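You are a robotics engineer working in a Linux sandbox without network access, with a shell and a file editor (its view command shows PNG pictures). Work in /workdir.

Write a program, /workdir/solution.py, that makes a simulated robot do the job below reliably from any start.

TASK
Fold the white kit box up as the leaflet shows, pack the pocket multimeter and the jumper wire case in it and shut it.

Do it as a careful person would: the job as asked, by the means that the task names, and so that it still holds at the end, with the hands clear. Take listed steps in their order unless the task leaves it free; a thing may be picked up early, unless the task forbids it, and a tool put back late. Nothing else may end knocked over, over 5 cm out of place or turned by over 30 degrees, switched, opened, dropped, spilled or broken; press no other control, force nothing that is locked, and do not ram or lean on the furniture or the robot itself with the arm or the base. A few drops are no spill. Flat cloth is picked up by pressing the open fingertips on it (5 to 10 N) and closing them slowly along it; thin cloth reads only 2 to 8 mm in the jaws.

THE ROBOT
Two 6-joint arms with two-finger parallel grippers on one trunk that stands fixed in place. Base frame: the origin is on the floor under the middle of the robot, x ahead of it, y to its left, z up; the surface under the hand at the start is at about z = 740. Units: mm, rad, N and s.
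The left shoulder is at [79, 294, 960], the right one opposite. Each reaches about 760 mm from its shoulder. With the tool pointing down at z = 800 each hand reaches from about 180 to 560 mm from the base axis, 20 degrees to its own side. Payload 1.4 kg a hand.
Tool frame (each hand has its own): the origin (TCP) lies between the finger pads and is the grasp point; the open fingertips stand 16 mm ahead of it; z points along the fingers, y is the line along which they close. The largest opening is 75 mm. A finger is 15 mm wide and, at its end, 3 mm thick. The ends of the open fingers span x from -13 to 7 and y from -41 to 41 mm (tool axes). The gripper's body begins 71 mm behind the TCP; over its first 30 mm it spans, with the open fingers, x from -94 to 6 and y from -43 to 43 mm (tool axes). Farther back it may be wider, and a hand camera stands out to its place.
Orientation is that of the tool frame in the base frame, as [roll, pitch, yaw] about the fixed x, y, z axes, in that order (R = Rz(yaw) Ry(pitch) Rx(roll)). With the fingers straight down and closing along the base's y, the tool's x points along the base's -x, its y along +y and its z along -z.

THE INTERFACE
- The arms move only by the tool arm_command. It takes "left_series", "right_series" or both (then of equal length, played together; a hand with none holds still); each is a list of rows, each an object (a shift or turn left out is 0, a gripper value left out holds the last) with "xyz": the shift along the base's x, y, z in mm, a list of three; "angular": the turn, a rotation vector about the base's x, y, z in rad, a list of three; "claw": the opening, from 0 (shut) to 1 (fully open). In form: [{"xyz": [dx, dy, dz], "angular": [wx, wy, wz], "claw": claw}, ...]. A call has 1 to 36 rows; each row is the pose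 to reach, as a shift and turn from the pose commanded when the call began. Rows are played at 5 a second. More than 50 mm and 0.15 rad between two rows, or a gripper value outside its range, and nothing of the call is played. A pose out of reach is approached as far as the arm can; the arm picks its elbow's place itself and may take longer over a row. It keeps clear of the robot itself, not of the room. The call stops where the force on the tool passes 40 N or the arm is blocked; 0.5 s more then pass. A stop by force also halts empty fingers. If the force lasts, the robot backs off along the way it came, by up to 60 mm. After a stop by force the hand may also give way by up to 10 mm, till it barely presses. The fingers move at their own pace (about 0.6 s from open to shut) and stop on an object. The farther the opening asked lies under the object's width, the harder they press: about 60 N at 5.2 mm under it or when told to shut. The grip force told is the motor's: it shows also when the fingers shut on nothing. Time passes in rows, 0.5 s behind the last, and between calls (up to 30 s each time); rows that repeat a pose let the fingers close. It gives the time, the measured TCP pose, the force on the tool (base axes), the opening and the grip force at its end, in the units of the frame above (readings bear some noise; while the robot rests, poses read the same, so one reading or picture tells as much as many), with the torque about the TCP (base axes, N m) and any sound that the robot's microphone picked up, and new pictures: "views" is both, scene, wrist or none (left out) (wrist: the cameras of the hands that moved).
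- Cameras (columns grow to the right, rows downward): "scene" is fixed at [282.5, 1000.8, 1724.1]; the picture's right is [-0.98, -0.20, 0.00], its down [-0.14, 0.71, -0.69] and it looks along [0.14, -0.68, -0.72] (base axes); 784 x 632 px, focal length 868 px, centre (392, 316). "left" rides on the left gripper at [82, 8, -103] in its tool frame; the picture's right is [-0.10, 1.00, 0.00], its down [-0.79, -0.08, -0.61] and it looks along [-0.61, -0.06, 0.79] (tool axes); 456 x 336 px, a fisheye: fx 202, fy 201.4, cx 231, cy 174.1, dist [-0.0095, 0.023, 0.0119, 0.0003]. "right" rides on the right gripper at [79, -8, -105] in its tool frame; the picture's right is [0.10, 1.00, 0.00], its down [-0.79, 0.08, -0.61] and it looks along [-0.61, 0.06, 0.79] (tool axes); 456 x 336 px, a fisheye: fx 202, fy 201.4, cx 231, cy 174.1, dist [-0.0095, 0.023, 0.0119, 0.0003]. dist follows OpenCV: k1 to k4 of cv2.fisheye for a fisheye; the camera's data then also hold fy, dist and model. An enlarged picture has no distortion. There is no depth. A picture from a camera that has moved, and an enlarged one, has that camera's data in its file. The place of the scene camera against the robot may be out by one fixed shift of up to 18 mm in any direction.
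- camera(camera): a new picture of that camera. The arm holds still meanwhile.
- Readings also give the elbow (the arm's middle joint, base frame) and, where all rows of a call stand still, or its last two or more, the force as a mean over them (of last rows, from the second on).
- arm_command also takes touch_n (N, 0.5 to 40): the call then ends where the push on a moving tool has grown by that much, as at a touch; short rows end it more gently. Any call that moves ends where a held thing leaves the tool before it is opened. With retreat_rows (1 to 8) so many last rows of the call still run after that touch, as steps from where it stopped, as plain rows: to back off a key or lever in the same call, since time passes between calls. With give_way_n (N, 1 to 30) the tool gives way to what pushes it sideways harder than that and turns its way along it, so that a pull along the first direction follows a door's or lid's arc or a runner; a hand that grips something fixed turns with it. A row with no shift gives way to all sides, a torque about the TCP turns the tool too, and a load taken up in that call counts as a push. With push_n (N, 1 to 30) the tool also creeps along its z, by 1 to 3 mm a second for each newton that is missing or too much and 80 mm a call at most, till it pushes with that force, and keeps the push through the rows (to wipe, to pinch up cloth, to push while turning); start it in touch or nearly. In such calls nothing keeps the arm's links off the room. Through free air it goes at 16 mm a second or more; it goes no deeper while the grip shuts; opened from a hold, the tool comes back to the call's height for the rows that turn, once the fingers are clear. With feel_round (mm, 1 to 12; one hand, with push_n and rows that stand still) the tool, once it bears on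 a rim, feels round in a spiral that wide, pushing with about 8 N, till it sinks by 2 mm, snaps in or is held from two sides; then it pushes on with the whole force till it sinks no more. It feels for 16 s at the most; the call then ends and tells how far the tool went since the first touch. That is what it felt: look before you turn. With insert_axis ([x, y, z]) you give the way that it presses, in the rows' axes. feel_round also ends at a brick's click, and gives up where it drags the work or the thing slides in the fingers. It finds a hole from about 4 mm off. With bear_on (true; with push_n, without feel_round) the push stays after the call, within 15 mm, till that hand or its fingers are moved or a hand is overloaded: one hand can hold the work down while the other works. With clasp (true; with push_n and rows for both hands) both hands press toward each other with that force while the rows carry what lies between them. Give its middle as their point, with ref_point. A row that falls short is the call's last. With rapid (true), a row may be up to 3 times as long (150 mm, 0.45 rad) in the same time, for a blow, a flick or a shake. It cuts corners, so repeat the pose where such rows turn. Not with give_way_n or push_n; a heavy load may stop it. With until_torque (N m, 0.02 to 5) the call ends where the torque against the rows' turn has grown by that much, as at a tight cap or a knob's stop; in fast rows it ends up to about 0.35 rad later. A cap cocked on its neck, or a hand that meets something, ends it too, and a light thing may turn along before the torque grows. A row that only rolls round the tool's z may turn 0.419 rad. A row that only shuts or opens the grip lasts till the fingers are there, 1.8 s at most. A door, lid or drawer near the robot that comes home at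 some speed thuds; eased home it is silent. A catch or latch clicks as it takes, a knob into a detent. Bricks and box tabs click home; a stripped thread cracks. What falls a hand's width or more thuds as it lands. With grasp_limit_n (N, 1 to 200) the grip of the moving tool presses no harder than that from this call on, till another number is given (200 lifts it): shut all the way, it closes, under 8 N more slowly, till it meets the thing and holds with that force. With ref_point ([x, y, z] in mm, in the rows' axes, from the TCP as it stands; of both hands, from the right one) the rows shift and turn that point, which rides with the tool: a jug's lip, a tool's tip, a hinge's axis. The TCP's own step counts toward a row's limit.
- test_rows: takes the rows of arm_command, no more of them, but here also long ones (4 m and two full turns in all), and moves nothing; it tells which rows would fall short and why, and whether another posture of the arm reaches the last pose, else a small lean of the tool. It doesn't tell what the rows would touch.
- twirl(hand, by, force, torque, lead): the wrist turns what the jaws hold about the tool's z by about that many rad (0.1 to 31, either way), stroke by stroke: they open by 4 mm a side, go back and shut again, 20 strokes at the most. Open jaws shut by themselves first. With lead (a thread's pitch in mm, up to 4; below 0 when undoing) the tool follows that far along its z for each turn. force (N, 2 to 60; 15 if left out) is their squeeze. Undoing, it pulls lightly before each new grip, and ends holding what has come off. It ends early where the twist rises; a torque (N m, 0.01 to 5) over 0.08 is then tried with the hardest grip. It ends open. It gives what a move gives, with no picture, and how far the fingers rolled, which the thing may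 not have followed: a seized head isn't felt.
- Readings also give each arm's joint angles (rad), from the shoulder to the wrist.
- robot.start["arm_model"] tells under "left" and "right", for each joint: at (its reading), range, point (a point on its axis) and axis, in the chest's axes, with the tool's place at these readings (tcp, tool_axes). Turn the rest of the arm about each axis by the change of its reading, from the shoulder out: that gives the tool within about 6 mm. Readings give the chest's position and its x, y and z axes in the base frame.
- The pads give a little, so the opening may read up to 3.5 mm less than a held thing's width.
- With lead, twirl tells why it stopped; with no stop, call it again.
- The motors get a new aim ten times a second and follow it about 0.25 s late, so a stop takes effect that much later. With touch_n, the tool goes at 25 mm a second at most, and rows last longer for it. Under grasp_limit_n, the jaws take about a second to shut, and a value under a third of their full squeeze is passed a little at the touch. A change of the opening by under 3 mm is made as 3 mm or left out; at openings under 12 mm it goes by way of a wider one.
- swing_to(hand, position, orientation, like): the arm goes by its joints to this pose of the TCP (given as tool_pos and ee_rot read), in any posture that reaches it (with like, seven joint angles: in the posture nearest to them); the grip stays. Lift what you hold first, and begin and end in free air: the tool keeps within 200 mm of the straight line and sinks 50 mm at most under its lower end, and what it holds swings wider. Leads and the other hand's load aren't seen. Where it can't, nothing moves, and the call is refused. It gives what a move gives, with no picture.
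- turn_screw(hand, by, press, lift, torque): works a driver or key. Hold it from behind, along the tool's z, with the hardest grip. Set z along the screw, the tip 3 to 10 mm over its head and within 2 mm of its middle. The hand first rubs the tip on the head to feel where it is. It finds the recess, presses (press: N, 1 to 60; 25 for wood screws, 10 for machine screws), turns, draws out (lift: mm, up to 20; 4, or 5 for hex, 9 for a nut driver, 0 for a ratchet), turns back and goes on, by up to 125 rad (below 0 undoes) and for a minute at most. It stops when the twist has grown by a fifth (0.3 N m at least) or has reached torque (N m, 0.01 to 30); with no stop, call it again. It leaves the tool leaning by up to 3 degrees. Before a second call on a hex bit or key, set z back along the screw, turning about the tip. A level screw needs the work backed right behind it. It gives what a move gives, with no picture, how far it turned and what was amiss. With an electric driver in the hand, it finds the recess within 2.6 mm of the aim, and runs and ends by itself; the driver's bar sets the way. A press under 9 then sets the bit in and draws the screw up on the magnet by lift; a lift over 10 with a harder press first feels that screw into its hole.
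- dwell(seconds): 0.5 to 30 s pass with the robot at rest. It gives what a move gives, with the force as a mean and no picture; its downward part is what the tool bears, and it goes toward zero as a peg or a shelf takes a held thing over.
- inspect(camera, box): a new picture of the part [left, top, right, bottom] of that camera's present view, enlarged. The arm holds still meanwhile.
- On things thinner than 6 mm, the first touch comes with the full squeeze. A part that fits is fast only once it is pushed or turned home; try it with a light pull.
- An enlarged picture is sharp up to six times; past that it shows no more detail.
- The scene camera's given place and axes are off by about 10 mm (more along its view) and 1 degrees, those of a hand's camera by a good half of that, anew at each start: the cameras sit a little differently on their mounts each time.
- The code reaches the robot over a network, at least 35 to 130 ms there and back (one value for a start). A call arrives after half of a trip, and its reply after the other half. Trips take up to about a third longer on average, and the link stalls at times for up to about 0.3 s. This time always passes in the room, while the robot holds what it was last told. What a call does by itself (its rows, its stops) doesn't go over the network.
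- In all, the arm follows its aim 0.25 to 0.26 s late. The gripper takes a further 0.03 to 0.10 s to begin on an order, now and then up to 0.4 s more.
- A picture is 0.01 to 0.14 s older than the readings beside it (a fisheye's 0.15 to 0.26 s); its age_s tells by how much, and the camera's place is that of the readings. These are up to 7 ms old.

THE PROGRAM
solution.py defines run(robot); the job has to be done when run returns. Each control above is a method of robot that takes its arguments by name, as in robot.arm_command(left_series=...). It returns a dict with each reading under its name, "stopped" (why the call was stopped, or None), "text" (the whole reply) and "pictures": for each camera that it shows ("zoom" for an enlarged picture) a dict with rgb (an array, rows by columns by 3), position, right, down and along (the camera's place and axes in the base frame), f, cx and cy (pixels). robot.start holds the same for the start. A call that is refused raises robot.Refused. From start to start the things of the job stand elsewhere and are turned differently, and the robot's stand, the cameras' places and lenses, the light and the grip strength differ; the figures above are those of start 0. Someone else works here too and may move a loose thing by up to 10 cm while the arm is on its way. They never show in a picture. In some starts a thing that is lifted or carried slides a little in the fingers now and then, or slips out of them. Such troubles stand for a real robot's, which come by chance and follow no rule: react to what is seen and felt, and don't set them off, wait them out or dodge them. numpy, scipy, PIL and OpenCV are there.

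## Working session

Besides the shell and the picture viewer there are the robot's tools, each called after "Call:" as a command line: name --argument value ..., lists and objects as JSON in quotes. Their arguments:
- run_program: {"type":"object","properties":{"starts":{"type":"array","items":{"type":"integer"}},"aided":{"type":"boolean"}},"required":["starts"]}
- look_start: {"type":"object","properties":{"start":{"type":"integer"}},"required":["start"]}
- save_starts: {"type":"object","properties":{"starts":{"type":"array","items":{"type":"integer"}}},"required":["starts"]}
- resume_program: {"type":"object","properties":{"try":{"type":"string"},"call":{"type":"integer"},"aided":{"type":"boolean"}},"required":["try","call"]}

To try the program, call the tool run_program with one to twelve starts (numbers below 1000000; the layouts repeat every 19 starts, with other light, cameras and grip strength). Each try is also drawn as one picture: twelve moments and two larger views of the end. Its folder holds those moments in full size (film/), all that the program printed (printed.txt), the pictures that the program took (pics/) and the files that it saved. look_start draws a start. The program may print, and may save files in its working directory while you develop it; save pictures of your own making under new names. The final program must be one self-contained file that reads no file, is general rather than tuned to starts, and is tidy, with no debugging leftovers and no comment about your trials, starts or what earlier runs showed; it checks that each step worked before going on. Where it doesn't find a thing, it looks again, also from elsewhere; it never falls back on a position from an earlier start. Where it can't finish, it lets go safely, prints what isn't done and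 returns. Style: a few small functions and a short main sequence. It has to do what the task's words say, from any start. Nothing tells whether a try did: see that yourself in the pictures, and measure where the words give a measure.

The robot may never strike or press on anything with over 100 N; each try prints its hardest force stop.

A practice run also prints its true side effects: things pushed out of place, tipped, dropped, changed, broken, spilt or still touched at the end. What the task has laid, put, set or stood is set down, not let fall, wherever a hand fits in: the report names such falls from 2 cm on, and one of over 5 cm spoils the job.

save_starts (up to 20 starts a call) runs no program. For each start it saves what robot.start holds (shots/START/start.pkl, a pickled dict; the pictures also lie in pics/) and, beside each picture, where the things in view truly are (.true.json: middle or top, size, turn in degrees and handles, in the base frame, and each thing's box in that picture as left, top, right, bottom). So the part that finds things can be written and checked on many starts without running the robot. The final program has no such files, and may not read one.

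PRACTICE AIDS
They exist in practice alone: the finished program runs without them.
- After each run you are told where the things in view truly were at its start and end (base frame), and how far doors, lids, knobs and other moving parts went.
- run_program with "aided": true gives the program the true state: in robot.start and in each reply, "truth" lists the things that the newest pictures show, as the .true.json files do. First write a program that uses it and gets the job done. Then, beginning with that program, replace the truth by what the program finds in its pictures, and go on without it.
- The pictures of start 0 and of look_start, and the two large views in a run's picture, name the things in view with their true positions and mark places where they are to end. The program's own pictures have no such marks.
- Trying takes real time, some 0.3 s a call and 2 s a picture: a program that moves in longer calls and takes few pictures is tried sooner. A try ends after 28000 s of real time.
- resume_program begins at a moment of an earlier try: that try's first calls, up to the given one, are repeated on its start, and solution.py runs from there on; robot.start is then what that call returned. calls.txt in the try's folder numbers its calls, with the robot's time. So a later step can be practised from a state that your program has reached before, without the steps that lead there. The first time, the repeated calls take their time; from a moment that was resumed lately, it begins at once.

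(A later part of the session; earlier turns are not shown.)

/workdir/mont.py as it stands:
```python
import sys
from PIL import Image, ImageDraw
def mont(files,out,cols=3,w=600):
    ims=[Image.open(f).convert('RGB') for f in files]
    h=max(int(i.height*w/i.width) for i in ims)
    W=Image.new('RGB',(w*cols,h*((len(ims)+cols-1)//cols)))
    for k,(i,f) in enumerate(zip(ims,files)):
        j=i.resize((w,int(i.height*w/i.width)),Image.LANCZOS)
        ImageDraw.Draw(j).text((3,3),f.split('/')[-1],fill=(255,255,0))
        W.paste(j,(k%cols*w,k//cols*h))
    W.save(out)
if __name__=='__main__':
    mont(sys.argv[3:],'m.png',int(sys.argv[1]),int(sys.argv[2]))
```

View /workdir/runs/095_start41/film.png

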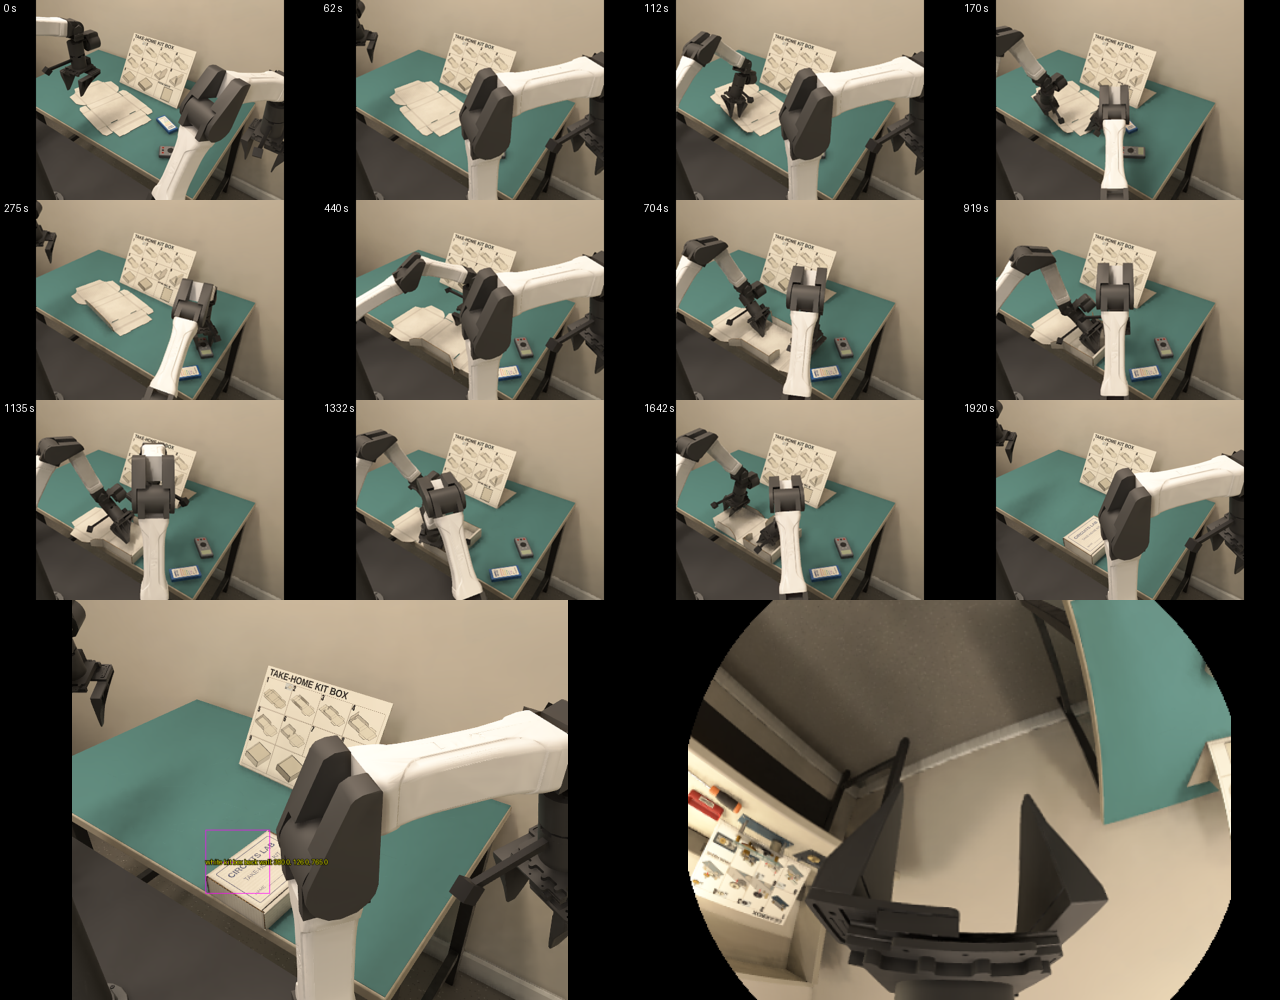

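```bash
cd /workdir; awk '/plan roll the wall/{f=1} f{print} /fold_ear left back/{exit}' runs/095_start41/log.txt | grep -v "push l\|plan look" | sed 's/ e\[\([^]]*\)\]\[[^]]*\]/ e[\1]/; s/ t\[[^|]*|/ |/' | cut -c1-175 | head -70
```

```text
 plan roll the wall over right -45 0 1 9.5 joints
 look 38 113/204s1 374,55,-2.2 rs=91 ls=93 rfe=89 lfe=88 rbe=-41 lbe=-33 fw=41 wt=22 iw=6 | d-3,0,0.1 fw=45 wt=-1 iw=25
 [748.3] over r [ 39.5 -53.8 27.7][ 39.5 -101.8 28. ] e[ 1. -1.1 -9.7] w48.0 F[-1 0 4] t | d-3,0,0.1 fw=85 wt=11 iw=124
 [754.5] squeezed r [ 38.9 -75.6 7.3][ 38.9 -83.9 7.4] e[ 0.3 -0.4 -2.1] w8.3 F[ 2 3 16] t | d-3,0,0.1 fw=91 wt=57 iw=122
 plan prop the inner wall 10 13.2 arm
PRINT Trying again, as the box is not where it was.
[779.3] #40 lock_front front wall 3/28s1 101/105s2 101/105s1 > fw=46 wt=50 iw=53 375,47,-1.6 | d-4,0,0.1 fw=52 wt=32 iw=72
 plan roll the wall over right -45 0 1 9.5 joints
 plan hold the box z[-0.02,-0.71,-0.71]x[-1.0,0.03,0.0] 24.9 strain
 look 41 98/150s1 374,47,-1.4 rs=92 ls=92 rfe=90 lfe=88 rbe=-41 lbe=-33 fw=51 wt=50 iw=52 | d-3,0,-0.1 wt=32 iw=72
 [804.7] over r [ 37.9 -47.9 17.8][ 37.9 -81.8 17.4] e[ -0.6 1.1 -13.9] w33.9 F[-2 -3 3] t | d-3,0,-0.1 fw=86 wt=42 iw=103
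 [810.8] squeezed r [ 38.3 -75.6 6.8][ 38.3 -83.9 6.9] e[-0.2 -0.4 -2.6] w8.3 F[-2 0 15] t | d-3,0,-0.1 fw=91 wt=58 iw=121
 plan prop the inner wall 10 13.2 arm
 look 42 25/28s1 373,47,-1.5 rs=92 ls=92 rfe=90 lfe=88 rbe=-41 lbe=-33 fw=92 wt=61 iw=120 | d-2,0,0.0 
 [822.2] propped l [-53.4 -62.4 -1.3][-53.3 -70. 9.1] e[-3.3 1.2 -7.1] w12.8 F[ 2 4 18] t | d-2,0,0.1 
STOP 823.4 row 3 (right hand): the force on the tool passed its limit at 40 [] 3/8 q [33 63 63 59 90 30] dq [ 0  2  1 -1  1  0] gap 20 F [2 1 0]
 plan press the wall home 0 0 0 -55 25.0 strain
 look 43 82/85s2 372,42,-0.6 rs=92 ls=93 rfe=90 lfe=88 rbe=-41 lbe=-33 fw=89 wt=61 iw=120 | d-3,-1,-0.0 wt=48 iw=116
 [842.9] press r [ -6.4 -71.9 44.4][ -6.4 -71.9 44.4] e[-2.4 -4.4 -8.5] w0.0 F[ 0 0 24] | d-3,-2,0.0 wt=83 iw=82
 [855.4] seated l [-50.8 -56.1 -1.6][-50.9 -63.8 8.7] e[-0.4 1.3 -7.2] w12.8 F[ 0 2 20] t | d-3,-2,0.0 wt=83 iw=82
 [859.9] press r [ -5.3 -69.1 47.2][ -5.3 -69.1 47.2] e[-1.4 -1.7 -5.8] w0.0 F[-2 -1 7] | d-3,-2,0.0 wt=83 iw=81
 [863.3] press r [ -7.7 -71.6 44.2][ -7.7 -71.6 44.2] e[-3.7 -4.1 -8.8] w0.0 F[ 2 1 27] | d-3,-2,0.0 wt=82 iw=84
 [871.2] seated l [-50.4 -55.7 -1.7][-50.6 -63.3 8.5] e[-0.1 1.8 -7.4] w12.8 F[-1 1 20] t | d-4,-2,0.0 wt=83 iw=83
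 [875.9] press r [ -5.5 -69.2 46.9][ -5.5 -69.2 46.9] e[-1.5 -1.9 -6.1] w0.0 F[-1 0 8] | d-4,-2,0.0 wt=82 iw=82
 [879.3] press r [ -7.9 -73. 42.4][ -7.9 -73. 42.4] e[ -3.8 -5.4 -10.6] w0.0 F[-1 0 26] | d-4,-2,0.0 wt=82 iw=84
 [887.5] seated l [-51.2 -56.3 -1.6][-51.4 -64. 8.7] e[-0.9 1.2 -7.2] w12.8 F[ 0 2 21] t | d-4,-2,0.1 wt=82 iw=83
 [892.1] press r [ -5.3 -69.6 46.9][ -5.3 -69.6 46.9] e[-1.3 -2.4 -6.1] w0.0 F[-1 0 9] | d-4,-2,0.1 wt=82 iw=82
 [895.5] press r [ -6.9 -72.9 44.3][ -6.9 -72.9 44.3] e[-2.9 -5.4 -8.7] w0.0 F[ 0 1 26] | d-4,-2,0.1 wt=81 iw=85
 [905.8] press r [ -6.1 -75.2 44.8][ -6.1 -75.2 44.8] e[-2.3 -5.4 -8.1] w0.0 F[ 1 0 22] | d-4,-3,0.1 wt=91 iw=71
 [917.6] seated l [-51.1 -55.3 -1.5][-51.1 -63. 9.1] e[-0.6 2.2 -7.1] w13.1 F[ 1 3 21] t | d-4,-3,0.2 wt=91 iw=71
 [922.3] press r [ -5.4 -74. 47.5][ -5.4 -74. 47.5] e[-1.6 -4.4 -5.4] w0.0 F[2 2 6] | d-4,-3,0.2 wt=83 iw=78
 [925.5] press r [ -6.7 -77.9 44. ][ -6.7 -77.9 44. ] e[-2.8 -8.1 -8.9] w0.0 F[ 1 1 26] | d-4,-3,0.2 wt=88 iw=75
 [933.4] seated l [-51.5 -56.3 -1.3][-51.6 -63.6 8.4] e[-1.1 1.4 -7.2] w12.2 F[-1 4 22] t | d-4,-3,0.2 wt=88 iw=74
 [937.9] press r [ -5.7 -74.1 47. ][ -5.7 -74.1 47. ] e[-1.9 -4.7 -5.9] w0.0 F[3 2 7] | d-4,-3,0.2 wt=87 iw=74
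 [940.9] press r [ -7.7 -76.9 44.1][ -7.7 -76.9 44.1] e[-3.8 -7.2 -8.8] w0.0 F[ 1 0 24] | d-4,-3,0.3 wt=86 iw=77
 [948.5] seated l [-52.7 -56.8 -1.6][-52.8 -64.2 8.5] e[-2.3 0.8 -7.4] w12.5 F[ 0 2 20] t | d-4,-3,0.2 wt=87 iw=76
 [953.0] press r [ -5.8 -74.4 46.6][ -5.8 -74.4 46.6] e[-1.9 -4.9 -6.3] w0.0 F[-1 0 7] | d-4,-3,0.2 wt=87 iw=75
 [956.3] press r [ -7.7 -77.9 44.1][ -7.7 -77.9 44.1] e[-3.8 -8.1 -8.8] w0.0 F[ 1 2 25] | d-4,-3,0.2 wt=86 iw=78
 [968.6] press r [ -7.5 -72. 42.4][ -7.5 -72. 42.4] e[ -3.6 -6.3 -10.5] w0.0 F[ 0 0 23] | d-4,-4,0.2 wt=86 iw=77
 [980.3] seated l [-51.9 -56.9 -1.7][-51.9 -64.6 8.9] e[-1.3 0.7 -7.4] w13.1 F[-1 2 20] t | d-4,-4,0.2 wt=87 iw=76
 [984.8] press r [ -5.8 -69.1 45.2][ -5.8 -69.1 45.2] e[-1.8 -3.6 -7.8] w0.0 F[0 1 9] | d-4,-4,0.2 wt=86 iw=76
 [988.3] press r [ -8.7 -71.8 42.3][ -8.7 -71.8 42.3] e[ -4.7 -6.2 -10.7] w0.0 F[ 0 0 26] | d-4,-4,0.2 wt=86 iw=78
 [996.1] seated l [-51.1 -57.3 -1.7][-51.2 -65.3 9.1] e[-0.7 0. -7.1] w13.4 F[-1 2 20] t | d-4,-4,0.4 wt=86 iw=77
 [1000.8] press r [ -5.9 -69. 45.2][ -5.9 -69. 45.2] e[-2. -3.6 -7.8] w0.0 F[ 1 1 10] | d-4,-4,0.4 wt=86 iw=77
 [1004.2] press r [ -8.3 -72.3 42.4][ -8.3 -72.3 42.4] e[ -4.3 -6.6 -10.5] w0.0 F[ 0 -1 26] | d-4,-4,0.4 wt=86 iw=78
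 [1012.1] seated l [-51.2 -57.4 -1.6][-51.4 -65.4 9.1] e[-0.9 -0. -7. ] w13.4 F[ 0 1 21] t | d-4,-4,0.4 wt=86 iw=78
 [1016.9] press r [ -6.1 -69.1 45.3][ -6.1 -69.1 45.3] e[-2.2 -3.7 -7.7] w0.0 F[2 1 9] | d-4,-4,0.4 wt=85 iw=77
 [1020.3] press r [ -8.7 -72.5 42.5][ -8.7 -72.5 42.5] e[ -4.6 -6.8 -10.5] w0.0 F[ 0 0 26] | d-4,-4,0.4 wt=84 iw=80
[1036.7] #44 lock_front front wall 119/123s1 118/122s1 > wt=53 372,38,-0.2 | d-4,-2,-0.2 fw=52 iw=70
 plan move the box right side left 0 0 -1 25.0 strain
 look 45 123/137s1 373,36,-0.7 rs=92 ls=92 rfe=90 lfe=88 rbe=-41 lbe=-33 fw=49 wt=53 iw=54 | d-5,-0,0.3 fw=52 iw=70
[1061.8] #46 carried 128/133s2 126/132s1 > wt=58 iw=51 381,50,-1.4 | d-5,-0,0.5 fw=52 wt=51 iw=70
 plan roll the wall over right -45 0 1 9.3 joints
 plan hold the box z[-0.02,-0.71,-0.71]x[-1.0,0.03,0.0] 24.9 strain
 look 47 111/159s1 379,50,-1.0 rs=92 ls=92 rfe=90 lfe=88 rbe=-40 lbe=-33 fw=50 wt=58 iw=56 | d-3,-1,0.0 wt=51 iw=70
 [1087.6] over r [ 37.1 -47.9 14.9][ 37.2 -82.1 14.8] e[ -1.3 1.1 -16.7] w34.2 F[-1 -2 1] t | d-3,-0,0.2 fw=86 wt=61 iw=86
 [1093.9] squeezed r [ 35.8 -74.8 3. ][ 35.8 -83.8 3.1] e[-2.6 -0. -6.4] w9.0 F[ 2 2 14] t | d-3,-0,0.2 fw=90 wt=69 iw=111
 plan prop the inner wall 10 13.2 arm
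 look 48 31/34s1 377,51,-1.1 rs=91 ls=92 rfe=90 lfe=88 rbe=-40 lbe=-33 fw=93 wt=61 iw=120 | d-0,-0,0.4 fw=90 wt=71 iw=109
 [1105.1] propped l [-51.1 -62.7 -1. ][-51.1 -70.3 9.3] e[-1.2 0.8 -6.7] w12.8 F[ 0 1 19] t | d-0,-0,0.4 fw=90 wt=73 iw=107
 plan press the wall home 0 0 0 -55 25.0 strain
 look 49 88/89s1 377,50,-0.6 rs=91 ls=92 rfe=90 lfe=88 rbe=-40 lbe=-33 fw=92 wt=61 iw=120 | d-1,1,-0.1 wt=72 iw=106
TEXT heard: click, click
 [1122.3] press r [ -7.6 -73.7 43.4][ -7.6 -73.7 43.4] e[-3.7 -6. -9.5] w0.0 F[ 0 1 24] | d-1,1,-0.2 wt=90 iw=91
[1136.4] #50 lock_front front wall 100/101s1 99/100s0 > fw=88 wt=80 iw=99 379,50,-0.9 | d-3,-1,0.1 wt=87 iw=92
 plan fold the left back ear left -27.0 90.0 -1 40 150 25.0 strain
 plan hold the box z[-0.28,0.5,-0.82]x[-0.49,-0.81,-0.33] 18.2 right side
 look 51 89/93s2 377,50,-1.0 rs=92 ls=92 rfe=90 lfe=88 rbe=-39 lbe=-33 fw=89 wt=80 iw=99 | d-1,-1,0.2 wt=87 iw=92
 [1176.2] peak l [-77.4 54.1 29.3][-79.1 53.1 29.3] e[ 1. 3.3 -1.9] w1.9 F[ 1 1 -1] t | d-1,0,-0.1 lbe=149 wt=87 iw=92
[1186.7] #52 fold_ear left back ear 105/107s1 104/106s0 > lbe=88 379,50,-1.8 | d-3,-0,0.7 wt=87 iw=92
```

```bash
cd /workdir; awk '/plan roll the wall/{f=1} f{print} /fold_ear left back/{exit}' runs/095_start52/log.txt | grep -v "plan look" | sed 's/ e\[.*\] w/ w/; s/ t\[[^|]*|/ |/; s/lfe=90 //' | cut -c1-135 | head -48; echo;  awk '/plan roll the wall/{f=1} f{print} /fold_ear left back/{exit}' runs/095_start40/log.txt | grep -v "plan look" | sed 's/ e\[.*\] w/ w/; s/ t\[[^|]*|/ |/; s/rfe=90 //' | cut -c1-135 | head -48
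```

```text
 plan roll the wall over right -45 0 1 6.6 arm
 look 34 142/211s1 370,62,6.3 rs=91 ls=89 rfe=89 lfe=87 rbe=-36 lbe=-14 fw=43 wt=24 iw=2 | d0,1,0.3 wt=-0 iw=24
 [658.5] over r [ 39.3 -54.4 28.8][ 39.2 -102.7 29.1] w48.3 F[-5 -3 4] t | d0,1,0.3 fw=90 wt=12 iw=121
 [664.2] squeezed r [ 38.5 -74.7 7.7][ 38.5 -83.1 7.8] w8.4 F[ 0 1 17] t | d0,1,0.3 fw=91 wt=57 iw=122
 plan prop the inner wall 10 11.4 stand
 look 35 50/51s1 371,63,6.2 rs=91 ls=89 rfe=89 lfe=87 rbe=-36 lbe=-14 fw=92 wt=61 iw=120 | d0,0,0.3 lfe=90
 [675.6] propped l [-52.9 -62.2 -3.1][-52.9 -69.8 7.1] w12.7 F[ 0 1 19] t | d0,0,0.4 lfe=90
STOP 676.6 row 3 (right hand): the force on the tool passed its limit at 40 [] 3/8 q [35 66 57 59 89 30] dq [ 0  3 -1  1  1  0] gap 21 
 plan press the wall home 0 0 0 -55 25.0 strain
 look 36 88/88s3 369,58,8.4 rs=92 ls=89 rfe=89 lfe=85 rbe=-36 lbe=-14 fw=91 wt=61 iw=120 | d-2,-0,0.7 wt=47 iw=116
 [697.1] press r [ -7.3 -72.3 44.7][ -7.3 -72.3 44.7] w0.0 F[ 0 1 22] | d-2,-0,0.7 iw=103
 [698.5] push l [-53.4 -55.7 -2.9][-53.7 -65.2 10.2] w16.2 F[ 0 0 17] t | d-2,-0,0.7 wt=65 iw=100
 [699.9] push l [-54.5 -55.4 -3.1][-54.8 -67.4 13.5] w20.5 F[ 1 -1 16] t | d-2,-0,0.7 wt=72 iw=96
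 [701.2] push l [-54.1 -55.6 -3.3][-54.4 -64.1 8.2] w14.3 F[ 0 -1 17] t | d-2,-0,0.7 fw=88 wt=78 iw=86
 [702.7] push l [-54.4 -55.1 -3.3][-55. -69.1 16.5] w24.3 F[ 0 1 17] t | d-2,-0,0.7 wt=80 iw=88
 [704.0] push l [-53.8 -55.6 -2.9][-54. -63.4 7.7] w13.2 F[ 1 0 17] t | d-2,-0,0.7 wt=80 iw=88
 [708.8] seated l [-50.5 -56.6 -3.3][-50.9 -64.4 7.1] w13.0 F[ 1 -1 18] t | d-2,-0,0.7 wt=80 iw=87
 [710.2] push l [-50.8 -56. -3.2][-51.2 -67.1 12.1] w18.9 F[ 0 -1 17] t | d-2,-0,0.7 wt=80 iw=88
 [711.4] push l [-50.7 -56.4 -3. ][-51.1 -65. 8.8] w14.6 F[ 0 0 18] t | d-2,-0,0.7 wt=80 iw=88
 [713.0] press r [ -5.8 -70.5 46.5][ -5.8 -70.5 46.5] w0.0 F[-2 -1 8] | d-2,-0,0.7 wt=79 iw=87
 [714.4] push l [-50.9 -56.1 -3.2][-51.4 -67.2 12.1] w18.9 F[-1 -1 18] t | d-2,-0,0.7 wt=78 iw=89
 [716.2] press r [ -8.4 -71.2 42.2][ -8.4 -71.2 42.2] w0.0 F[ 2 1 24] | d-2,-0,0.7 wt=78 iw=89
 [717.6] push l [-50.9 -55.6 -3.1][-51.5 -68.5 14.8] w22.1 F[ 0 0 18] t | d-2,-0,0.7 wt=79 iw=89
 [718.8] push l [-51.5 -56. -2.9][-51.8 -63.5 7.4] w12.7 F[ 1 -1 15] t | d-2,-0,0.7 wt=79 iw=89
 [723.5] seated l [-51.5 -56.8 -3.3][-51.8 -64.4 6.9] w12.7 F[-1 0 18] t | d-2,-0,0.7 wt=79 iw=88
 [724.9] push l [-52.1 -56.2 -3.3][-52.6 -67.3 12.1] w18.9 F[-1 0 18] t | d-2,-0,0.7 wt=79 iw=89
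 [726.1] push l [-52.5 -56.4 -3.2][-52.8 -65. 8.6] w14.6 F[ 1 -2 17] t | d-2,-0,0.7 wt=79 iw=88
 [727.9] press r [ -5.1 -70.3 47. ][ -5.1 -70.3 47. ] w0.0 F[2 2 6] | d-2,-0,0.7 wt=78 iw=87
 [729.3] push l [-52.4 -55.7 -3.1][-52.9 -68.2 14.5] w21.6 F[ 1 -2 18] t | d-2,-0,0.7 wt=77 iw=91
 [731.1] press r [ -8.3 -71.7 42.4][ -8.3 -71.7 42.4] w0.0 F[ 0 1 25] | d-2,-0,0.7 wt=77 iw=91
 [732.5] push l [-52.5 -55.6 -3.3][-53.1 -69.2 15.9] w23.5 F[ 0 1 18] t | d-2,-0,0.6 wt=78 iw=91
 [733.9] push l [-52.8 -56.1 -3.2][-53.2 -63.9 7.5] w13.2 F[ 0 -1 18] t | d-2,-1,0.6 wt=78 iw=91
 [738.7] seated l [-52.7 -56.5 -3.2][-53.1 -64.3 7.5] w13.2 F[ 0 -1 16] t | d-3,-1,0.6 wt=78 iw=90
 [740.1] push l [-52.5 -56.6 -3.2][-53.1 -67.8 12.4] w19.2 F[ 0 0 18] t | d-3,-1,0.6 wt=78 iw=90
 [741.3] push l [-52.6 -56.9 -3. ][-53.1 -65.6 9. ] w14.9 F[ 0 -1 17] t | d-3,-1,0.6 wt=78 iw=90
 [743.1] press r [ -6.7 -69. 46.9][ -6.7 -69. 46.9] w0.0 F[-2 -1 8] | d-3,-1,0.6 wt=77 iw=89
 [744.5] push l [-52.6 -56. -3. ][-53.2 -69.2 15.8] w23.0 F[ 0 0 18] t | d-3,-1,0.6 wt=76 iw=93
 [746.3] press r [ -8.3 -72.1 42.5][ -8.3 -72.1 42.5] w0.0 F[ 0 1 25] | d-3,-1,0.6 wt=76 iw=93
 [747.7] push l [-52.9 -55.2 -3.1][-53.6 -70. 18.1] w25.9 F[ 0 0 18] t | d-3,-1,0.6 wt=76 iw=93
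 [749.1] push l [-53.3 -56.1 -3.1][-53.5 -63.6 7.2] w12.7 F[ 1 2 17] t | d-3,-1,0.6 wt=76 iw=93
 [758.0] press r [ -5.9 -71.6 43. ][ -5.9 -71.6 43. ] w0.0 F[ 0 1 22] | d-2,-1,0.6 wt=88 iw=74
 [759.4] push l [-53.5 -55.7 -3. ][-53.8 -65.2 10.2] w16.2 F[ 1 0 17] t | d-2,-1,0.6 wt=88 iw=74
 [760.8] push l [-53.9 -55.1 -3.1][-54.3 -66.7 13.2] w20.0 F[ 0 1 18] t | d-2,-1,0.6 wt=88 iw=74
 [762.1] push l [-53.3 -55.3 -2.9][-53.6 -64. 9.2] w14.9 F[ 1 0 17] t | d-2,-1,0.6 wt=88 iw=74
 [763.5] push l [-53.8 -54.4 -2.9][-54.1 -68.2 16.7] w24.0 F[ 0 2 18] t | d-2,-1,0.6 wt=88 iw=74
 [764.9] push l [-53.5 -54.6 -3. ][-53.7 -62. 7.2] w12.7 F[ 0 1 18] t | d-2,-1,0.6 wt=88 iw=74
 [769.7] seated l [-51.4 -55.8 -3. ][-51.7 -63.2 6.9] w12.4 F[-1 0 19] t | d-2,-1,0.7 wt=88 iw=74
 [770.9] push l [-52.1 -54.8 -2.8][-52.5 -65.9 12.5] w18.9 F[ 1 0 17] t | d-2,-1,0.7 wt=88 iw=74

 plan roll the wall over right 0 -24 1 6.1 joints
 look 30 153/187s2 385,60,-1.1 rs=87 ls=89 rfe=87 lfe=88 rbe=-15 lbe=-13 fw=46 wt=11 iw=12 | d-4,2,-0.0 wt=1 iw=24
 [647.1] over r [ -1.1 -54.3 32.4][ -1.1 -102.5 32.5] w48.2 F[1 1 7] t | d-4,2,-0.0 fw=87 wt=15 iw=117
 [653.9] squeezed r [ -5.5 -72. 12.9][ -5.5 -80.2 12.9] w8.2 F[ 0 2 19] t | d-4,2,0.0 fw=91 wt=57 iw=122
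 plan prop the inner wall 45 9.2 arm
 look 31 39/42s1 384,61,-1.2 rs=87 ls=89 rfe=87 lfe=88 rbe=-15 lbe=-13 fw=91 wt=60 iw=120 | d-2,0,0.2 rfe=90
 [666.1] propped l [ -5.5 -60.7 -1.1][ -2.8 -67.7 9.1] w12.6 F[-1 3 21] t | d-2,0,0.3 
 plan press the wall home 0 0 0 -55 25.0 strain
 look 32 103/111s2 385,61,-1.4 rs=89 ls=91 rfe=87 lfe=88 rbe=-15 lbe=-13 fw=91 wt=59 iw=120 | d-3,-0,0.4 wt=52
 [681.8] press r [ -9.4 -72.7 42.7][ -9.4 -72.7 42.7] w0.0 F[ 0 0 25] | d-3,-0,0.4 wt=71 iw=103
 [683.4] push l [ -6.3 -60.5 -1.2][ -2.9 -69.1 11.6] w15.8 F[ 0 5 21] t | d-3,-0,0.4 wt=71 iw=104
 [684.9] push l [ -6.4 -58.7 -1.4][ -2.2 -69.4 14.8] w19.8 F[ 0 4 21] t | d-3,-0,0.4 wt=71 iw=104
 [686.3] push l [ -6.8 -58.7 -1.7][ -3.7 -66.7 10.1] w14.6 F[ 0 3 20] t | d-3,-0,0.4 wt=71 iw=104
 [687.8] push l [ -5.9 -57.7 -1.2][ -0.9 -70.3 18.2] w23.7 F[ 0 6 21] t | d-3,-0,0.4 wt=70 iw=104
 [689.4] push l [ -6.4 -58.2 -1.4][ -3.7 -65.1 8.7] w12.5 F[ 1 5 21] t | d-3,-0,0.4 wt=70 iw=104
 [694.8] seated l [ -9.2 -61.1 -1.8][ -6.6 -68. 8.3] w12.5 F[-1 4 21] t | d-3,-1,0.4 wt=70 iw=104
 [696.3] push l [ -9.1 -59. -1.4][ -5. -69.7 14.6] w19.7 F[-1 3 21] t | d-3,-1,0.4 wt=70 iw=105
 [697.7] push l [ -8.9 -59.4 -1.4][ -5.7 -67.4 10.3] w14.6 F[-1 5 21] t | d-3,-1,0.4 wt=70 iw=105
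 [699.4] press r [ -7.3 -70.5 47.2][ -7.3 -70.5 47.2] w0.0 F[1 1 8] | d-3,-1,0.5 wt=70 iw=102
 [701.0] push l [ -8.8 -59.3 -1.3][ -4.6 -70.1 14.8] w19.8 F[-1 5 21] t | d-3,-1,0.5 wt=70 iw=106
 [702.9] press r [-10.3 -72.2 42.7][-10.3 -72.2 42.7] w0.0 F[ 2 1 26] | d-3,-1,0.5 wt=70 iw=106
 [704.3] push l [ -8.4 -59.2 -1.3][ -3.8 -71. 16.5] w21.8 F[ 0 4 21] t | d-3,-1,0.5 wt=70 iw=106
 [705.8] push l [ -9.2 -59.8 -1.7][ -6.4 -66.6 8.4] w12.5 F[ 0 4 20] t | d-3,-1,0.5 wt=70 iw=106
 [711.2] seated l [ -9.3 -62.2 -2. ][ -6.6 -69.2 8. ] w12.5 F[ 0 1 20] t | d-3,-1,0.4 wt=70 iw=106
 [712.8] push l [ -8.8 -59.6 -1.9][ -4.5 -70.5 14.1] w19.8 F[ 1 3 20] t | d-3,-1,0.4 wt=70 iw=106
 [714.1] push l [ -8.9 -59.9 -2. ][ -5.8 -67.9 9.7] w14.6 F[ 0 3 19] t | d-3,-1,0.4 wt=70 iw=106
 [716.1] press r [ -7.2 -70.6 47.3][ -7.2 -70.6 47.3] w0.0 F[ 0 0 11] | d-3,-1,0.4 wt=70 iw=106
 [717.7] push l [ -8.5 -59.9 -1.6][ -3.9 -71.6 15.9] w21.6 F[-1 4 21] t | d-3,-1,0.4 wt=70 iw=109
 [719.6] press r [ -9.7 -72.9 42.2][ -9.7 -72.9 42.2] w0.0 F[ 0 1 28] | d-3,-1,0.4 wt=70 iw=109
 [721.2] push l [ -8.8 -59.1 -1.9][ -3.8 -71.7 17.3] w23.5 F[-1 3 20] t | d-3,-1,0.4 wt=70 iw=109
 [722.5] push l [ -7.7 -60. -1.4][ -4.8 -67.2 9.2] w13.1 F[ 0 2 19] t | d-3,-1,0.4 wt=70 iw=109
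 [727.9] seated l [-11.6 -63.6 -0.9][ -8.8 -70.8 9.7] w13.1 F[-2 6 23] t | d-3,-2,0.4 wt=70 iw=109
TEXT heard: click, click
 [729.2] push l [-11.6 -63.4 -0.8][ -7.7 -73.5 14.1] w18.4 F[-2 4 21] t | d-3,-2,0.4 wt=80 iw=100
[743.8] #33 lock_front front wall 139/152s1 141/152s0 > rs=89 fw=89 wt=80 iw=99 383,60,-1.0 | d-1,-1,0.0 
 plan fold the left back ear left -27.0 90.0 -1 20 150 20.8 strain
 plan hold the box z[-0.28,0.5,-0.82]x[-0.49,-0.81,-0.33] 20.5 right side
 look 34 104/106s1 383,59,-1.2 rs=89 ls=90 rfe=87 lfe=88 rbe=-14 lbe=-13 fw=89 wt=80 iw=99 | d-1,1,0.2 
 [780.9] peak l [-80.6 51.8 29.9][-82.2 50.9 29.9] w1.9 F[ 0 0 -1] t | d-2,1,0.4 lbe=150
[791.7] #35 fold_ear left back ear 159/161s1 158/161s1 > lbe=88 382,57,-1.2 | d-2,2,0.2 
```

```bash
cd /workdir; for d in runs/095_start*; do awk -v d=${d##*_} '/plan (raise|bend|fold|press|prop|roll|move|carry|shut)/{p=$0} /^STOP/{print d, substr(p,1,45), "|", substr($0,1,75), $(NF-5),$(NF-4)}' $d/log.txt; done | cut -c1-160 | sed 's/the force on the tool passed its limit at/FORCE/; s/ plan//' | awk '{k=$2" "$3" "$4" "$5" "$6; print}' | head -50; sed -n '/^def look/,/^def seek/p' src/c_vision.py
```

```text
start38  fold the right back ear left 27.0 -90.0 | STOP 792.8 row 9 (right hand): the arm was blocked (hand on something outsi 138 F
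start38  raise the right lid wing left 65 0 -1 2 | STOP 886.9 row 2 (left hand): the arm was blocked (hand on something outsid 143 F
start38  raise the right lid wing left 65 0 -1 2 | STOP 914.1 row 2 (left hand): the arm was blocked (hand on something outsid gap 142
start40  raise the right side left 0 0 -1 25.0 s | STOP 119.3 row 2 (left hand): the arm was blocked (hand on something outsid 145 F
start40  raise the left side right 0 0 -1 21.4 s | STOP 326.8 row 20 (right hand): FORCE 4 gap 93
start40  raise the right lid wing left 65 0 -1 2 | STOP 905.2 row 2 (left hand): the arm was blocked (hand on something outsid gap 142
start40  raise the right lid wing left 65 0 -1 2 | STOP 934.5 row 2 (left hand): the arm was blocked (hand on something outsid gap 144
start41  prop the inner wall 10 13.2 arm | STOP 823.4 row 3 (right hand): FORCE 40 gap 20
start41  raise the right lid wing left 65 0 -1 2 | STOP 1300.3 row 2 (left hand): the arm was blocked (hand on something outsi gap 147
start41  raise the right lid wing left 65 0 -1 2 | STOP 1304.4 row 7 (right hand): the arm was blocked (hand on something outs gap 139
start41  raise the left lid wing left -50 0 -1 1 | STOP 1426.1 row 9 (right hand): the arm was blocked; the commanded pose is  137 F
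start46  raise the right lid wing left 65 0 -1 2 | STOP 935.4 row 25 (left hand): the arm was blocked (hand on something outsi gap 134
start46  raise the right lid wing left 65 0 -1 2 | STOP 939.6 row 7 (right hand): the arm was blocked (hand on something outsi gap 136
start46  raise the right lid wing left 65 0 -1 2 | STOP 944.5 row 6 (right hand): the arm was blocked (hand on something outsi gap 116
start46  raise the right lid wing left 65 0 -1 2 | STOP 977.3 row 2 (left hand): the arm was blocked (hand on something outsid gap 131
start47  raise the right lid wing left 65 0 -1 2 | STOP 825.9 row 2 (left hand): the arm was blocked (hand on something outsid gap 146
start47  raise the right lid wing left 65 0 -1 2 | STOP 830.0 row 7 (right hand): the arm was blocked (hand on something outsi 134 F
start47  raise the right lid wing left 65 0 -1 2 | STOP 860.9 row 2 (left hand): the arm was blocked (hand on something outsid gap 143
start49  raise the left side left 0 0 1 25.0 str | STOP 138.4 row 15 (left hand): FORCE 40 gap 75
start49  raise the right lid wing left 65 0 -1 2 | STOP 844.6 row 25 (left hand): the arm was blocked (hand on something outsi 136 F
start49  raise the right lid wing left 65 0 -1 2 | STOP 848.7 row 7 (right hand): the arm was blocked (hand on something outsi gap 133
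start49  raise the right lid wing left 65 0 -1 2 | STOP 879.2 row 2 (left hand): the arm was blocked (hand on something outsid gap 132
start50  fold the right back ear left 27.0 -90.0 | STOP 694.3 row 9 (right hand): the arm was blocked (hand on something outsi 138 F
start50  raise the right lid wing left 65 0 -1 2 | STOP 788.3 row 2 (left hand): the arm was blocked (hand on something outsid gap 137
start50  raise the right lid wing left 65 0 -1 2 | STOP 816.1 row 2 (left hand): the arm was blocked (hand on something outsid gap 134
start50  raise the right lid wing left 65 0 -1 2 | STOP 820.0 row 6 (right hand): the arm was blocked (hand on something outsi gap 119
start51  raise the right lid wing left 65 0 -1 2 | STOP 858.9 row 2 (left hand): the arm was blocked (hand on something outsid gap 145
start52  prop the inner wall 10 11.4 stand | STOP 676.6 row 3 (right hand): FORCE 40 gap 21
start52  raise the right lid wing left 50 0 1 12 | STOP 1141.6 row 2 (left hand): the arm was blocked (hand on something outsi gap 143
start52  raise the right lid wing left 50 0 1 12 | STOP 1168.4 row 2 (left hand): the arm was blocked (hand on something outsi gap 140
start53  raise the left side left 0 0 1 25.0 str | STOP 139.2 row 18 (left hand): FORCE 40 gap 68
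start53  raise the right lid wing left 65 0 -1 2 | STOP 794.5 row 25 (left hand): the arm was blocked (hand on something outsi gap 136
start53  raise the right lid wing left 65 0 -1 2 | STOP 798.7 row 7 (right hand): the arm was blocked (hand on something outsi gap 143
start53  raise the right lid wing left 65 0 -1 2 | STOP 828.2 row 2 (left hand): the arm was blocked (hand on something outsid gap 128
start54  raise the right lid wing left 65 0 -1 2 | STOP 843.1 row 2 (left hand): the arm was blocked (hand on something outsid gap 147
start54  raise the right lid wing left 65 0 -1 2 | STOP 847.3 row 7 (right hand): the arm was blocked (hand on something outsi gap 135
start56  raise the right lid wing left 65 0 -1 2 | STOP 869.0 row 2 (left hand): the arm was blocked (hand on something outsid gap 141
start56  raise the right lid wing left 65 0 -1 2 | STOP 873.3 row 7 (right hand): the arm was blocked (hand on something outsi gap 140
start56  raise the right lid wing left 65 0 -1 2 | STOP 878.4 row 7 (right hand): the arm was blocked (hand on something outsi gap 122
start56  raise the right lid wing left 65 0 -1 2 | STOP 909.4 row 2 (left hand): the arm was blocked (hand on something outsid gap 142
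def look(rig, hand):
    """Correct the belief, and this hand's aim, by a picture from where the hand stands."""
    picture = Picture(rig, hand)
    rig.belief.loosen()
    if not fit_outline(rig, picture, 0.35):
        raise Failed('the box is not where it was')
    rig.arms[hand].errors = picture.errors
    debug_look(rig, picture)
    for name in ITEM_SIZES:
        if gone(rig, name, picture):
            rig.astray.add(name)
            raise Failed(f'the {name} is not where it was')


def seek(rig, name):
```

```bash
cd /workdir; awk '/plan raise the wall top/{f=1} f{print} /plan roll the wall/{exit}' runs/095_start46/log.txt | sed 's/ e\[\([^]]*\)\]\[[^]]*\]/ e[\1]/; s/ t\[[^|]*|/ |/' | cut -c1-175 | head -36; echo; awk '/plan raise the lid (left|right) /{f=1} f{print} /plan carry the pocket/{if(f) exit}' runs/095_start47/log.txt | sed 's/ e\[\([^]]*\)\]\[[^]]*\]/ e[\1]/; s/ t\[[^|]*|/ |/' | cut -c1-205 | head -20; for s in 41 51 52 56; do grep "carried \|#.*\(bend\|ear\|front\|lid\)" runs/095_start$s/log.txt | grep "^\[" | sed 's/^\[[^ ]* #[0-9]* //; s/ [0-9]*\/[0-9]*s[0-9]*//g; s/|.*//; s/ [a-z]*=[-0-9]*//g' | tr '\n' ';' | sed 's/fold_ear //g; s/bend //g; s/ >//g' | cut -c1-700; echo; done
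```

```text
 plan raise the wall top right 15 -12 1 19.6 right front ear
 look 31 142/161s1 382,55,-2.8 rs=89 ls=90 rfe=88 lfe=88 rbe=-20 lbe=-14 | d-7,1,0.5 
 [553.2]  closed r [ -17.9 -115.5 -1.3][ -17.6 -177.1 -4. ] e[-2.6 -0.7 -3.8] w61.6 F[ 1 -5 24] t[0 0 0 0 0 0] 
 [564.8] rocked r [ -18.1 -114.5 -1.3][ -18. -168.1 20. ] e[-2.8 1.4 -6.5] w57.7 F[-1 -8 25] | d-7,1,0.5 wt=15 iw=18
 [577.3]  closed r [ -16.9 -115. -1.5][ -16.6 -176.8 -4. ] e[-1.8 -0.2 -3.9] w61.9 F[ 0 -6 21] t[0 0 0 0 0 0] 
 [591.5] rocked r [ -16.5 -126.4 -1.1][ -16.5 -165.4 23.7] e[-1.3 -5.2 -9.6] w46.2 F[ 0 -4 20] | d-7,1,0.5 wt=9 iw=34
 [604.7]  closed r [ -17. -115.8 -1.5][ -16.7 -175.5 -4.1] e[-1.8 0. -3.9] w59.8 F[-2 -7 24] t[ 0 0 -1 1 0 0] 
 [619.4] rocked r [ -16.3 -126.9 -1.1][ -16.6 -163.7 22.6] e[ -1.3 -4.6 -10.1] w43.8 F[ 0 -4 21] | d-7,2,0.5 wt=6 iw=47
 plan raise the front wall right 0 0 1 25.0 strain
 look 32 145/159s1 381,55,-2.7 rs=90 ls=90 rfe=88 lfe=88 rbe=-19 lbe=-14 wt=6 iw=17 | d-6,2,0.3 wt=1 iw=21
 [639.9]  pinched r [ -7.6 -131.6 37.2][ -7.6 -133.7 37. ] e[-0.9 -1. 0.4] w2.1 F[-1 -2 1] t 
 [650.4] peak r [ -7.7 -82.3 90.9][ -7.7 -84.4 91.3] e[-1.2 -5.7 4.1] w2.1 F[-1 -5 1] t | d-6,4,0.3 z748.0 fw=71 wt=1 iw=25 bw=4
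 plan look z[0.01,0.26,-0.97]x[-0.04,-0.96,-0.26] 25.0 strain
[661.7] #33 raise_front front wall 203/231s3 204/231s1 > fw=31 wt=16 iw=25 380,57,-2.2 | d-5,-1,-0.1 fw=39 wt=-0
 plan raise the front wall right 0 -15 1 25.0 strain
 look 34 120/152s3 379,56,-2.1 rs=92 ls=90 rfe=91 lfe=89 rbe=-19 lbe=-14 fw=33 wt=11 iw=27 | d-4,1,-0.3 rfe=88 fw=39 wt=-0
 [682.8]  pinched r [ 1.1 -100.3 61.4][ 1.1 -102.4 62.4] e[1. 3.5 4.3] w2.4 F[ 1 -1 2] t 
 [696.2] peak r [ 0.4 -77.3 88.4][ 0.4 -80. 88.9] e[ 0.3 -1.2 2.1] w2.8 F[ 0 -3 0] t | d-4,2,-0.2 z746.0 fw=76 wt=0 iw=24 bw=3
 plan look z[0.01,0.26,-0.97]x[-0.04,-0.97,-0.26] 25.0 strain
[707.4] #35 raise_front front wall 252/272s3 250/273s1 > rfe=91 fw=36 wt=31 iw=4 380,57,-2.2 | d-5,-1,-0.2 fw=42 wt=-1 iw=27
 plan roll the wall over right -45 0 1 8.5 joints

 plan raise the lid right lid wing left 40 38 1 25.0 strain
 plan hold the box z[0.01,0.42,-0.91]x[0.8,-0.54,-0.24] 21.7 left side
 look 45 113/117s1 378,54,-1.5 rs=93 ls=91 rfe=89 lfe=88 rbe=85 lbe=86 fw=94 wt=80 iw=99 rlw=103 llw=103 lfp=75 | d-0,-5,-0.4 fw=90
PRINT Trying again, as the card does not lie flat in the jaws.
 plan look z[-0.0,-0.0,-1.0]x[0.03,1.0,-0.0] 25.0 strain
[1255.4] #46 raise_lid back wall 169/172s2 172/172s1 > fw=91 rlw=100 379,52,-1.6 | d-1,-3,-0.2 rlw=103
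 plan raise the lid right lid wing left 40 38 1 23.0 joints
 plan hold the box z[0.01,0.42,-0.91]x[0.8,-0.54,-0.24] 21.7 left side
 look 47 123/127s1 377,53,-1.7 rs=92 ls=90 rfe=89 lfe=88 rbe=85 lbe=86 fw=91 wt=80 iw=99 rlw=98 llw=104 lfp=75 | d0,-4,-0.2 
 [1295.1] peak l [ 86.9 108.2 149.8][ 88.6 107.9 149.9] e[ 0.7 0.2 -1.6] w1.8 F[-1 2 -1] t | d0,-4,-0.3 rbe=88 bw=58 l=10
 plan look z[-0.01,-0.26,-0.97]x[0.03,0.97,-0.26] 25.0 strain
[1307.7] #48 raise_lid back wall 172/180s1 174/180s0 > bw=23 378,51,-1.8 | d-1,-3,-0.2 rbe=88
 plan carry the pocket multimeter @420,54,-2 1 15 0 0 13.4 right side
left side 506,265,-15.7 ;carried 442,60,-3.2 ;left side 444,61,-3.1 ;carried 382,55,-1.7 ;right side 376,54,-1.0 ;right front ear 374,52,-1.7 ;left front ear 373,52,-2.1 ;raise_front front wall 372,55,-2.0 ;lock_front front wall 375,47,-1.6 ;lock_front front wall 372,38,-0.2 ;carried 381,50,-1.4 ;lock_front front wall 379,50,-0.9 ;left back ear 379,50,-1.8 ;right back ear 380,51,-1.4 ;right lid wing 379,53,-0.9 ;carried 402,53,-7.1 ;left lid wing 401,53,-8.1 ;carried 383,53,-2.0 ;bend_flap lid flap 381,53,-2.1 ;raise_lid back wall 381,52,-2.2 ;shut_lid lid 380,46,-2.5 ;

left side 427,18,-29.9 ;carried 382,51,-2.6 ;right side 381,52,-2.5 ;right front ear 378,55,-2.3 ;left front ear 378,54,-2.5 ;raise_front front wall 378,58,-2.1 ;lock_front front wall 377,57,-2.3 ;left back ear 377,54,-2.3 ;right back ear 378,54,-1.9 ;right lid wing 377,55,-1.5 ;carried 396,51,-9.1 ;left lid wing 396,52,-9.7 ;carried 384,52,-1.7 ;bend_flap lid flap 382,52,-1.9 ;raise_lid back wall 383,50,-1.6 ;shut_lid lid 381,46,-2.1 ;

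right side 312,160,23.0 ;carried 370,59,6.1 ;left side 369,60,6.0 ;right front ear 369,61,6.1 ;left front ear 369,60,6.0 ;raise_front front wall 368,64,6.4 ;lock_front front wall 367,54,8.9 ;lock_front front wall 365,53,9.2 ;left back ear 365,51,8.9 ;right back ear 365,51,9.0 ;carried 370,67,2.2 ;right lid wing 368,67,2.9 ;carried 372,56,-1.7 ;left lid wing 370,57,-2.2 ;bend_flap lid flap 369,56,-2.4 ;raise_lid back wall 370,55,-2.4 ;shut_lid lid 369,51,-2.5 ;

right side 382,60,28.6 ;carried 398,56,-1.0 ;left side 401,56,-0.5 ;carried 380,55,-2.1 ;right front ear 378,56,-2.1 ;left front ear 379,55,-1.3 ;raise_front front wall 379,58,-0.9 ;lock_front front wall 380,58,-0.9 ;left back ear 379,54,-1.0 ;right back ear 380,53,-1.0 ;right lid wing 379,56,-0.1 ;carried 384,55,-1.7 ;left lid wing 383,56,-2.1 ;bend_flap lid flap 383,56,-2.4 ;raise_lid back wall 383,55,-2.5 ;shut_lid lid 382,50,-2.7 ;
```

```bash
cd /workdir; ls runs/095_start41/fit04[0-3].jpg runs/095_start41/fit039.jpg; python mont.py 2 760 runs/095_start41/fit039.jpg runs/095_start41/fit042.jpg; sed -n '/^def fit_outline/,/^def search/p' src/c_vision.py; grep -h -A1 "plan prop the inner" runs/09[345]_start*/log.txt | grep -o "look [0-9]* [0-9]*/[0-9]*" | awk '{printf "%s ", $3}'
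```

```text
runs/095_start41/fit039.jpg
runs/095_start41/fit040.jpg
runs/095_start41/fit041.jpg
runs/095_start41/fit042.jpg
runs/095_start41/fit043.jpg
def fit_outline(rig, picture, least=0.5):
    """Correct the belief by the box's outline in a picture. Returns whether at least this share of it was found."""
    belief, hand = rig.belief, picture.hand
    prior = np.r_[belief.mean, np.zeros(6)]
    spread = block_diag(belief.spread, np.diag(JOINT_SLACK ** 2))
    nudges = np.diag(np.sqrt(np.diag(spread)) / 1000)

    def scene(x):
        errors = x[ARM_PART[hand]] + np.r_[x[-6:], np.zeros(5)]
        return believed_box(x), true_pose(hand, picture.readings[hand][0], errors) @ rig.arms[hand].mount, errors

    x = prior
    for doubt in (3, 3, 2, 1, 0.5, 0.2, 0, 0):
        box, _, errors = scene(x)
        edges, pixels, normals = outline(rig, box, picture.place(rig, errors))
        if len(edges) < 20:
            return False
        slopes = np.array([((picture.pixels(edge_points(box, edges), frame) - pixels) * normals).sum(1) / nudge.sum()
                           for nudge in nudges for box, frame, _ in [scene(x + nudge)]]).T
        reach = np.clip(doubt * np.sqrt((slopes @ spread * slopes).sum(1)), 2.5, 36)
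        offsets, found = card_edges(picture, pixels, normals, reach)
        change = np.zeros(len(x))
        for scale in (2, 1, 0.5, 0.25, 0.2):
            weighted = slopes.T * found / (1 + ((offsets - slopes @ change) / (scale * reach)) ** 2)
            certainty = np.linalg.inv(spread) + weighted @ slopes
            change = np.linalg.solve(certainty, weighted @ offsets + np.linalg.solve(spread, prior - x))
        x = x + change
    fitting = found & (np.abs(offsets - slopes @ change) < 1)
    surprise = np.sqrt((x - prior) @ np.linalg.solve(spread, x - prior))
    debug_fit(picture, pixels, fitting, surprise, offsets - slopes @ change)
    if fitting.mean() < least or surprise > 8:
        return False
    belief.update(x[:-6], np.linalg.inv(certainty)[:-6, :-6])
    picture.errors = scene(x)[2]
    return True


CELL = 3
TABLE_CELLS = np.dstack([*np.mgrid[60:800:CELL, -560:720:CELL], np.full((247, 427), TABLE)])


def table_view(picture):
    """The colours at the table's cells; black where the picture does not show them."""
    shown = cv2.resize(np.uint8(picture.shows(TABLE_CELLS[::4, ::4])), TABLE_CELLS.shape[1::-1]) > 0
    return picture.colours(picture.pixels(TABLE_CELLS)) * shown


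def search(pictures, evidence, covers, guess, yaws, size, rim=4):
35/35 67/73 64/72 80/87 111/122 71/79 39/40 63/66 44/44 68/69 40/42 42/43 117/133 43/44 27/34 35/40 50/51 66/69 26/26 89/95 54/55 53/56 54/55 52/54 58/58 49/51 71/76 39/42 25/28 31/34 68/72 82/88 88/92 75/88 29/37 50/51 48/61 75/78 57/58 67/68 
```

View /workdir/m.png

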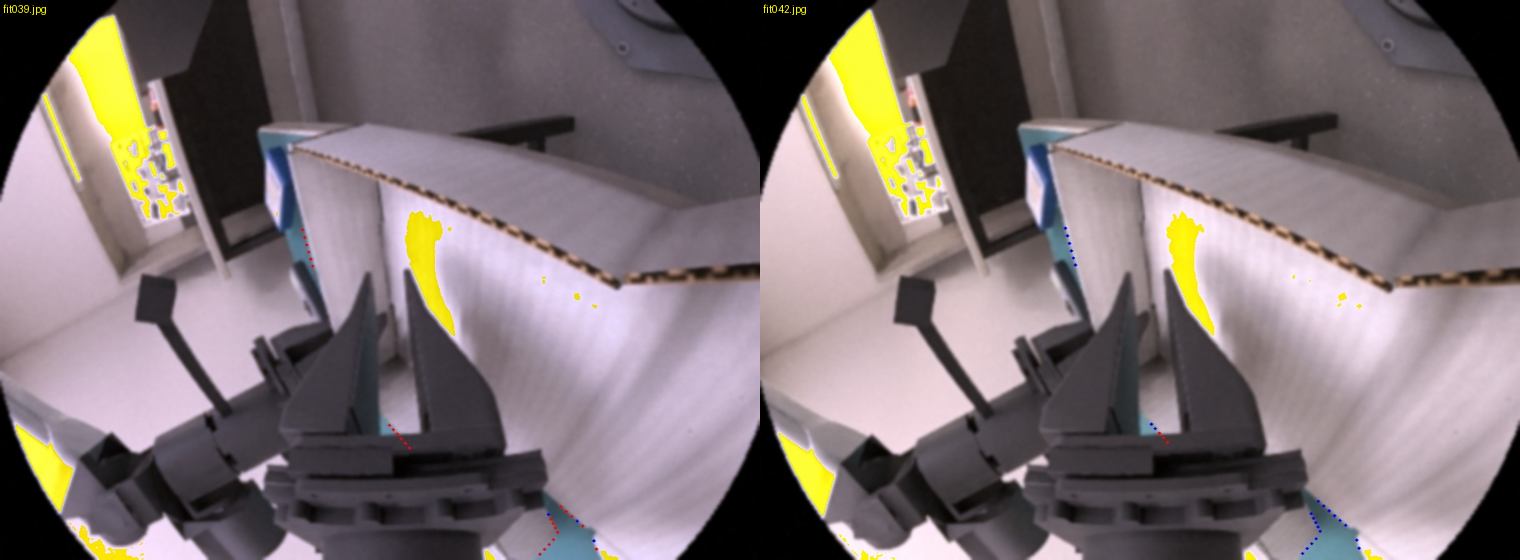

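```bash
cd /workdir; ls *.png dev/*.png notes* NOTES* 2>/dev/null | head -40; ls runs | head -12; find runs -name "*zoom*.png" | head
```

```text
all_scene.png
m.png
m2.png
rect.png
002_start0
003_start15
004_start14
005_start15
006_start15
007_start15
008_start15
009_start15
010_start15
011_start15
012_start15
013_start15
runs/090_start0/pics/071_zoom.png
runs/090_start0/pics/065_zoom.png
runs/090_start0/pics/060_zoom.png
runs/090_start0/pics/076_zoom.png
runs/004_start14/pics/011_zoom.png
runs/004_start14/pics/008_zoom.png
runs/004_start14/pics/005_zoom.png
runs/004_start14/pics/007_zoom.png
runs/004_start14/pics/014_zoom.png
runs/004_start14/pics/013_zoom.png
```

```bash
cd /workdir; ls runs/004_start14/pics/*zoom.png runs/002_start0/pics/*zoom.png runs/003_start15/pics/*zoom.png 2>/dev/null | tr '\n' ' '; python mont.py 4 400 $(ls runs/004_start14/pics/*zoom.png | head -12)
```

```text
runs/002_start0/pics/001_zoom.png runs/002_start0/pics/002_zoom.png runs/002_start0/pics/003_zoom.png runs/002_start0/pics/004_zoom.png runs/002_start0/pics/005_zoom.png runs/002_start0/pics/006_zoom.png runs/002_start0/pics/007_zoom.png runs/003_start15/pics/001_zoom.png runs/003_start15/pics/002_zoom.png runs/003_start15/pics/003_zoom.png runs/003_start15/pics/004_zoom.png runs/003_start15/pics/005_zoom.png runs/003_start15/pics/006_zoom.png runs/003_start15/pics/007_zoom.png runs/003_start15/pics/008_zoom.png runs/003_start15/pics/009_zoom.png runs/003_start15/pics/010_zoom.png runs/004_start14/pics/002_zoom.png runs/004_start14/pics/005_zoom.png runs/004_start14/pics/007_zoom.png runs/004_start14/pics/008_zoom.png runs/004_start14/pics/011_zoom.png runs/004_start14/pics/013_zoom.png runs/004_start14/pics/014_zoom.png 
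```

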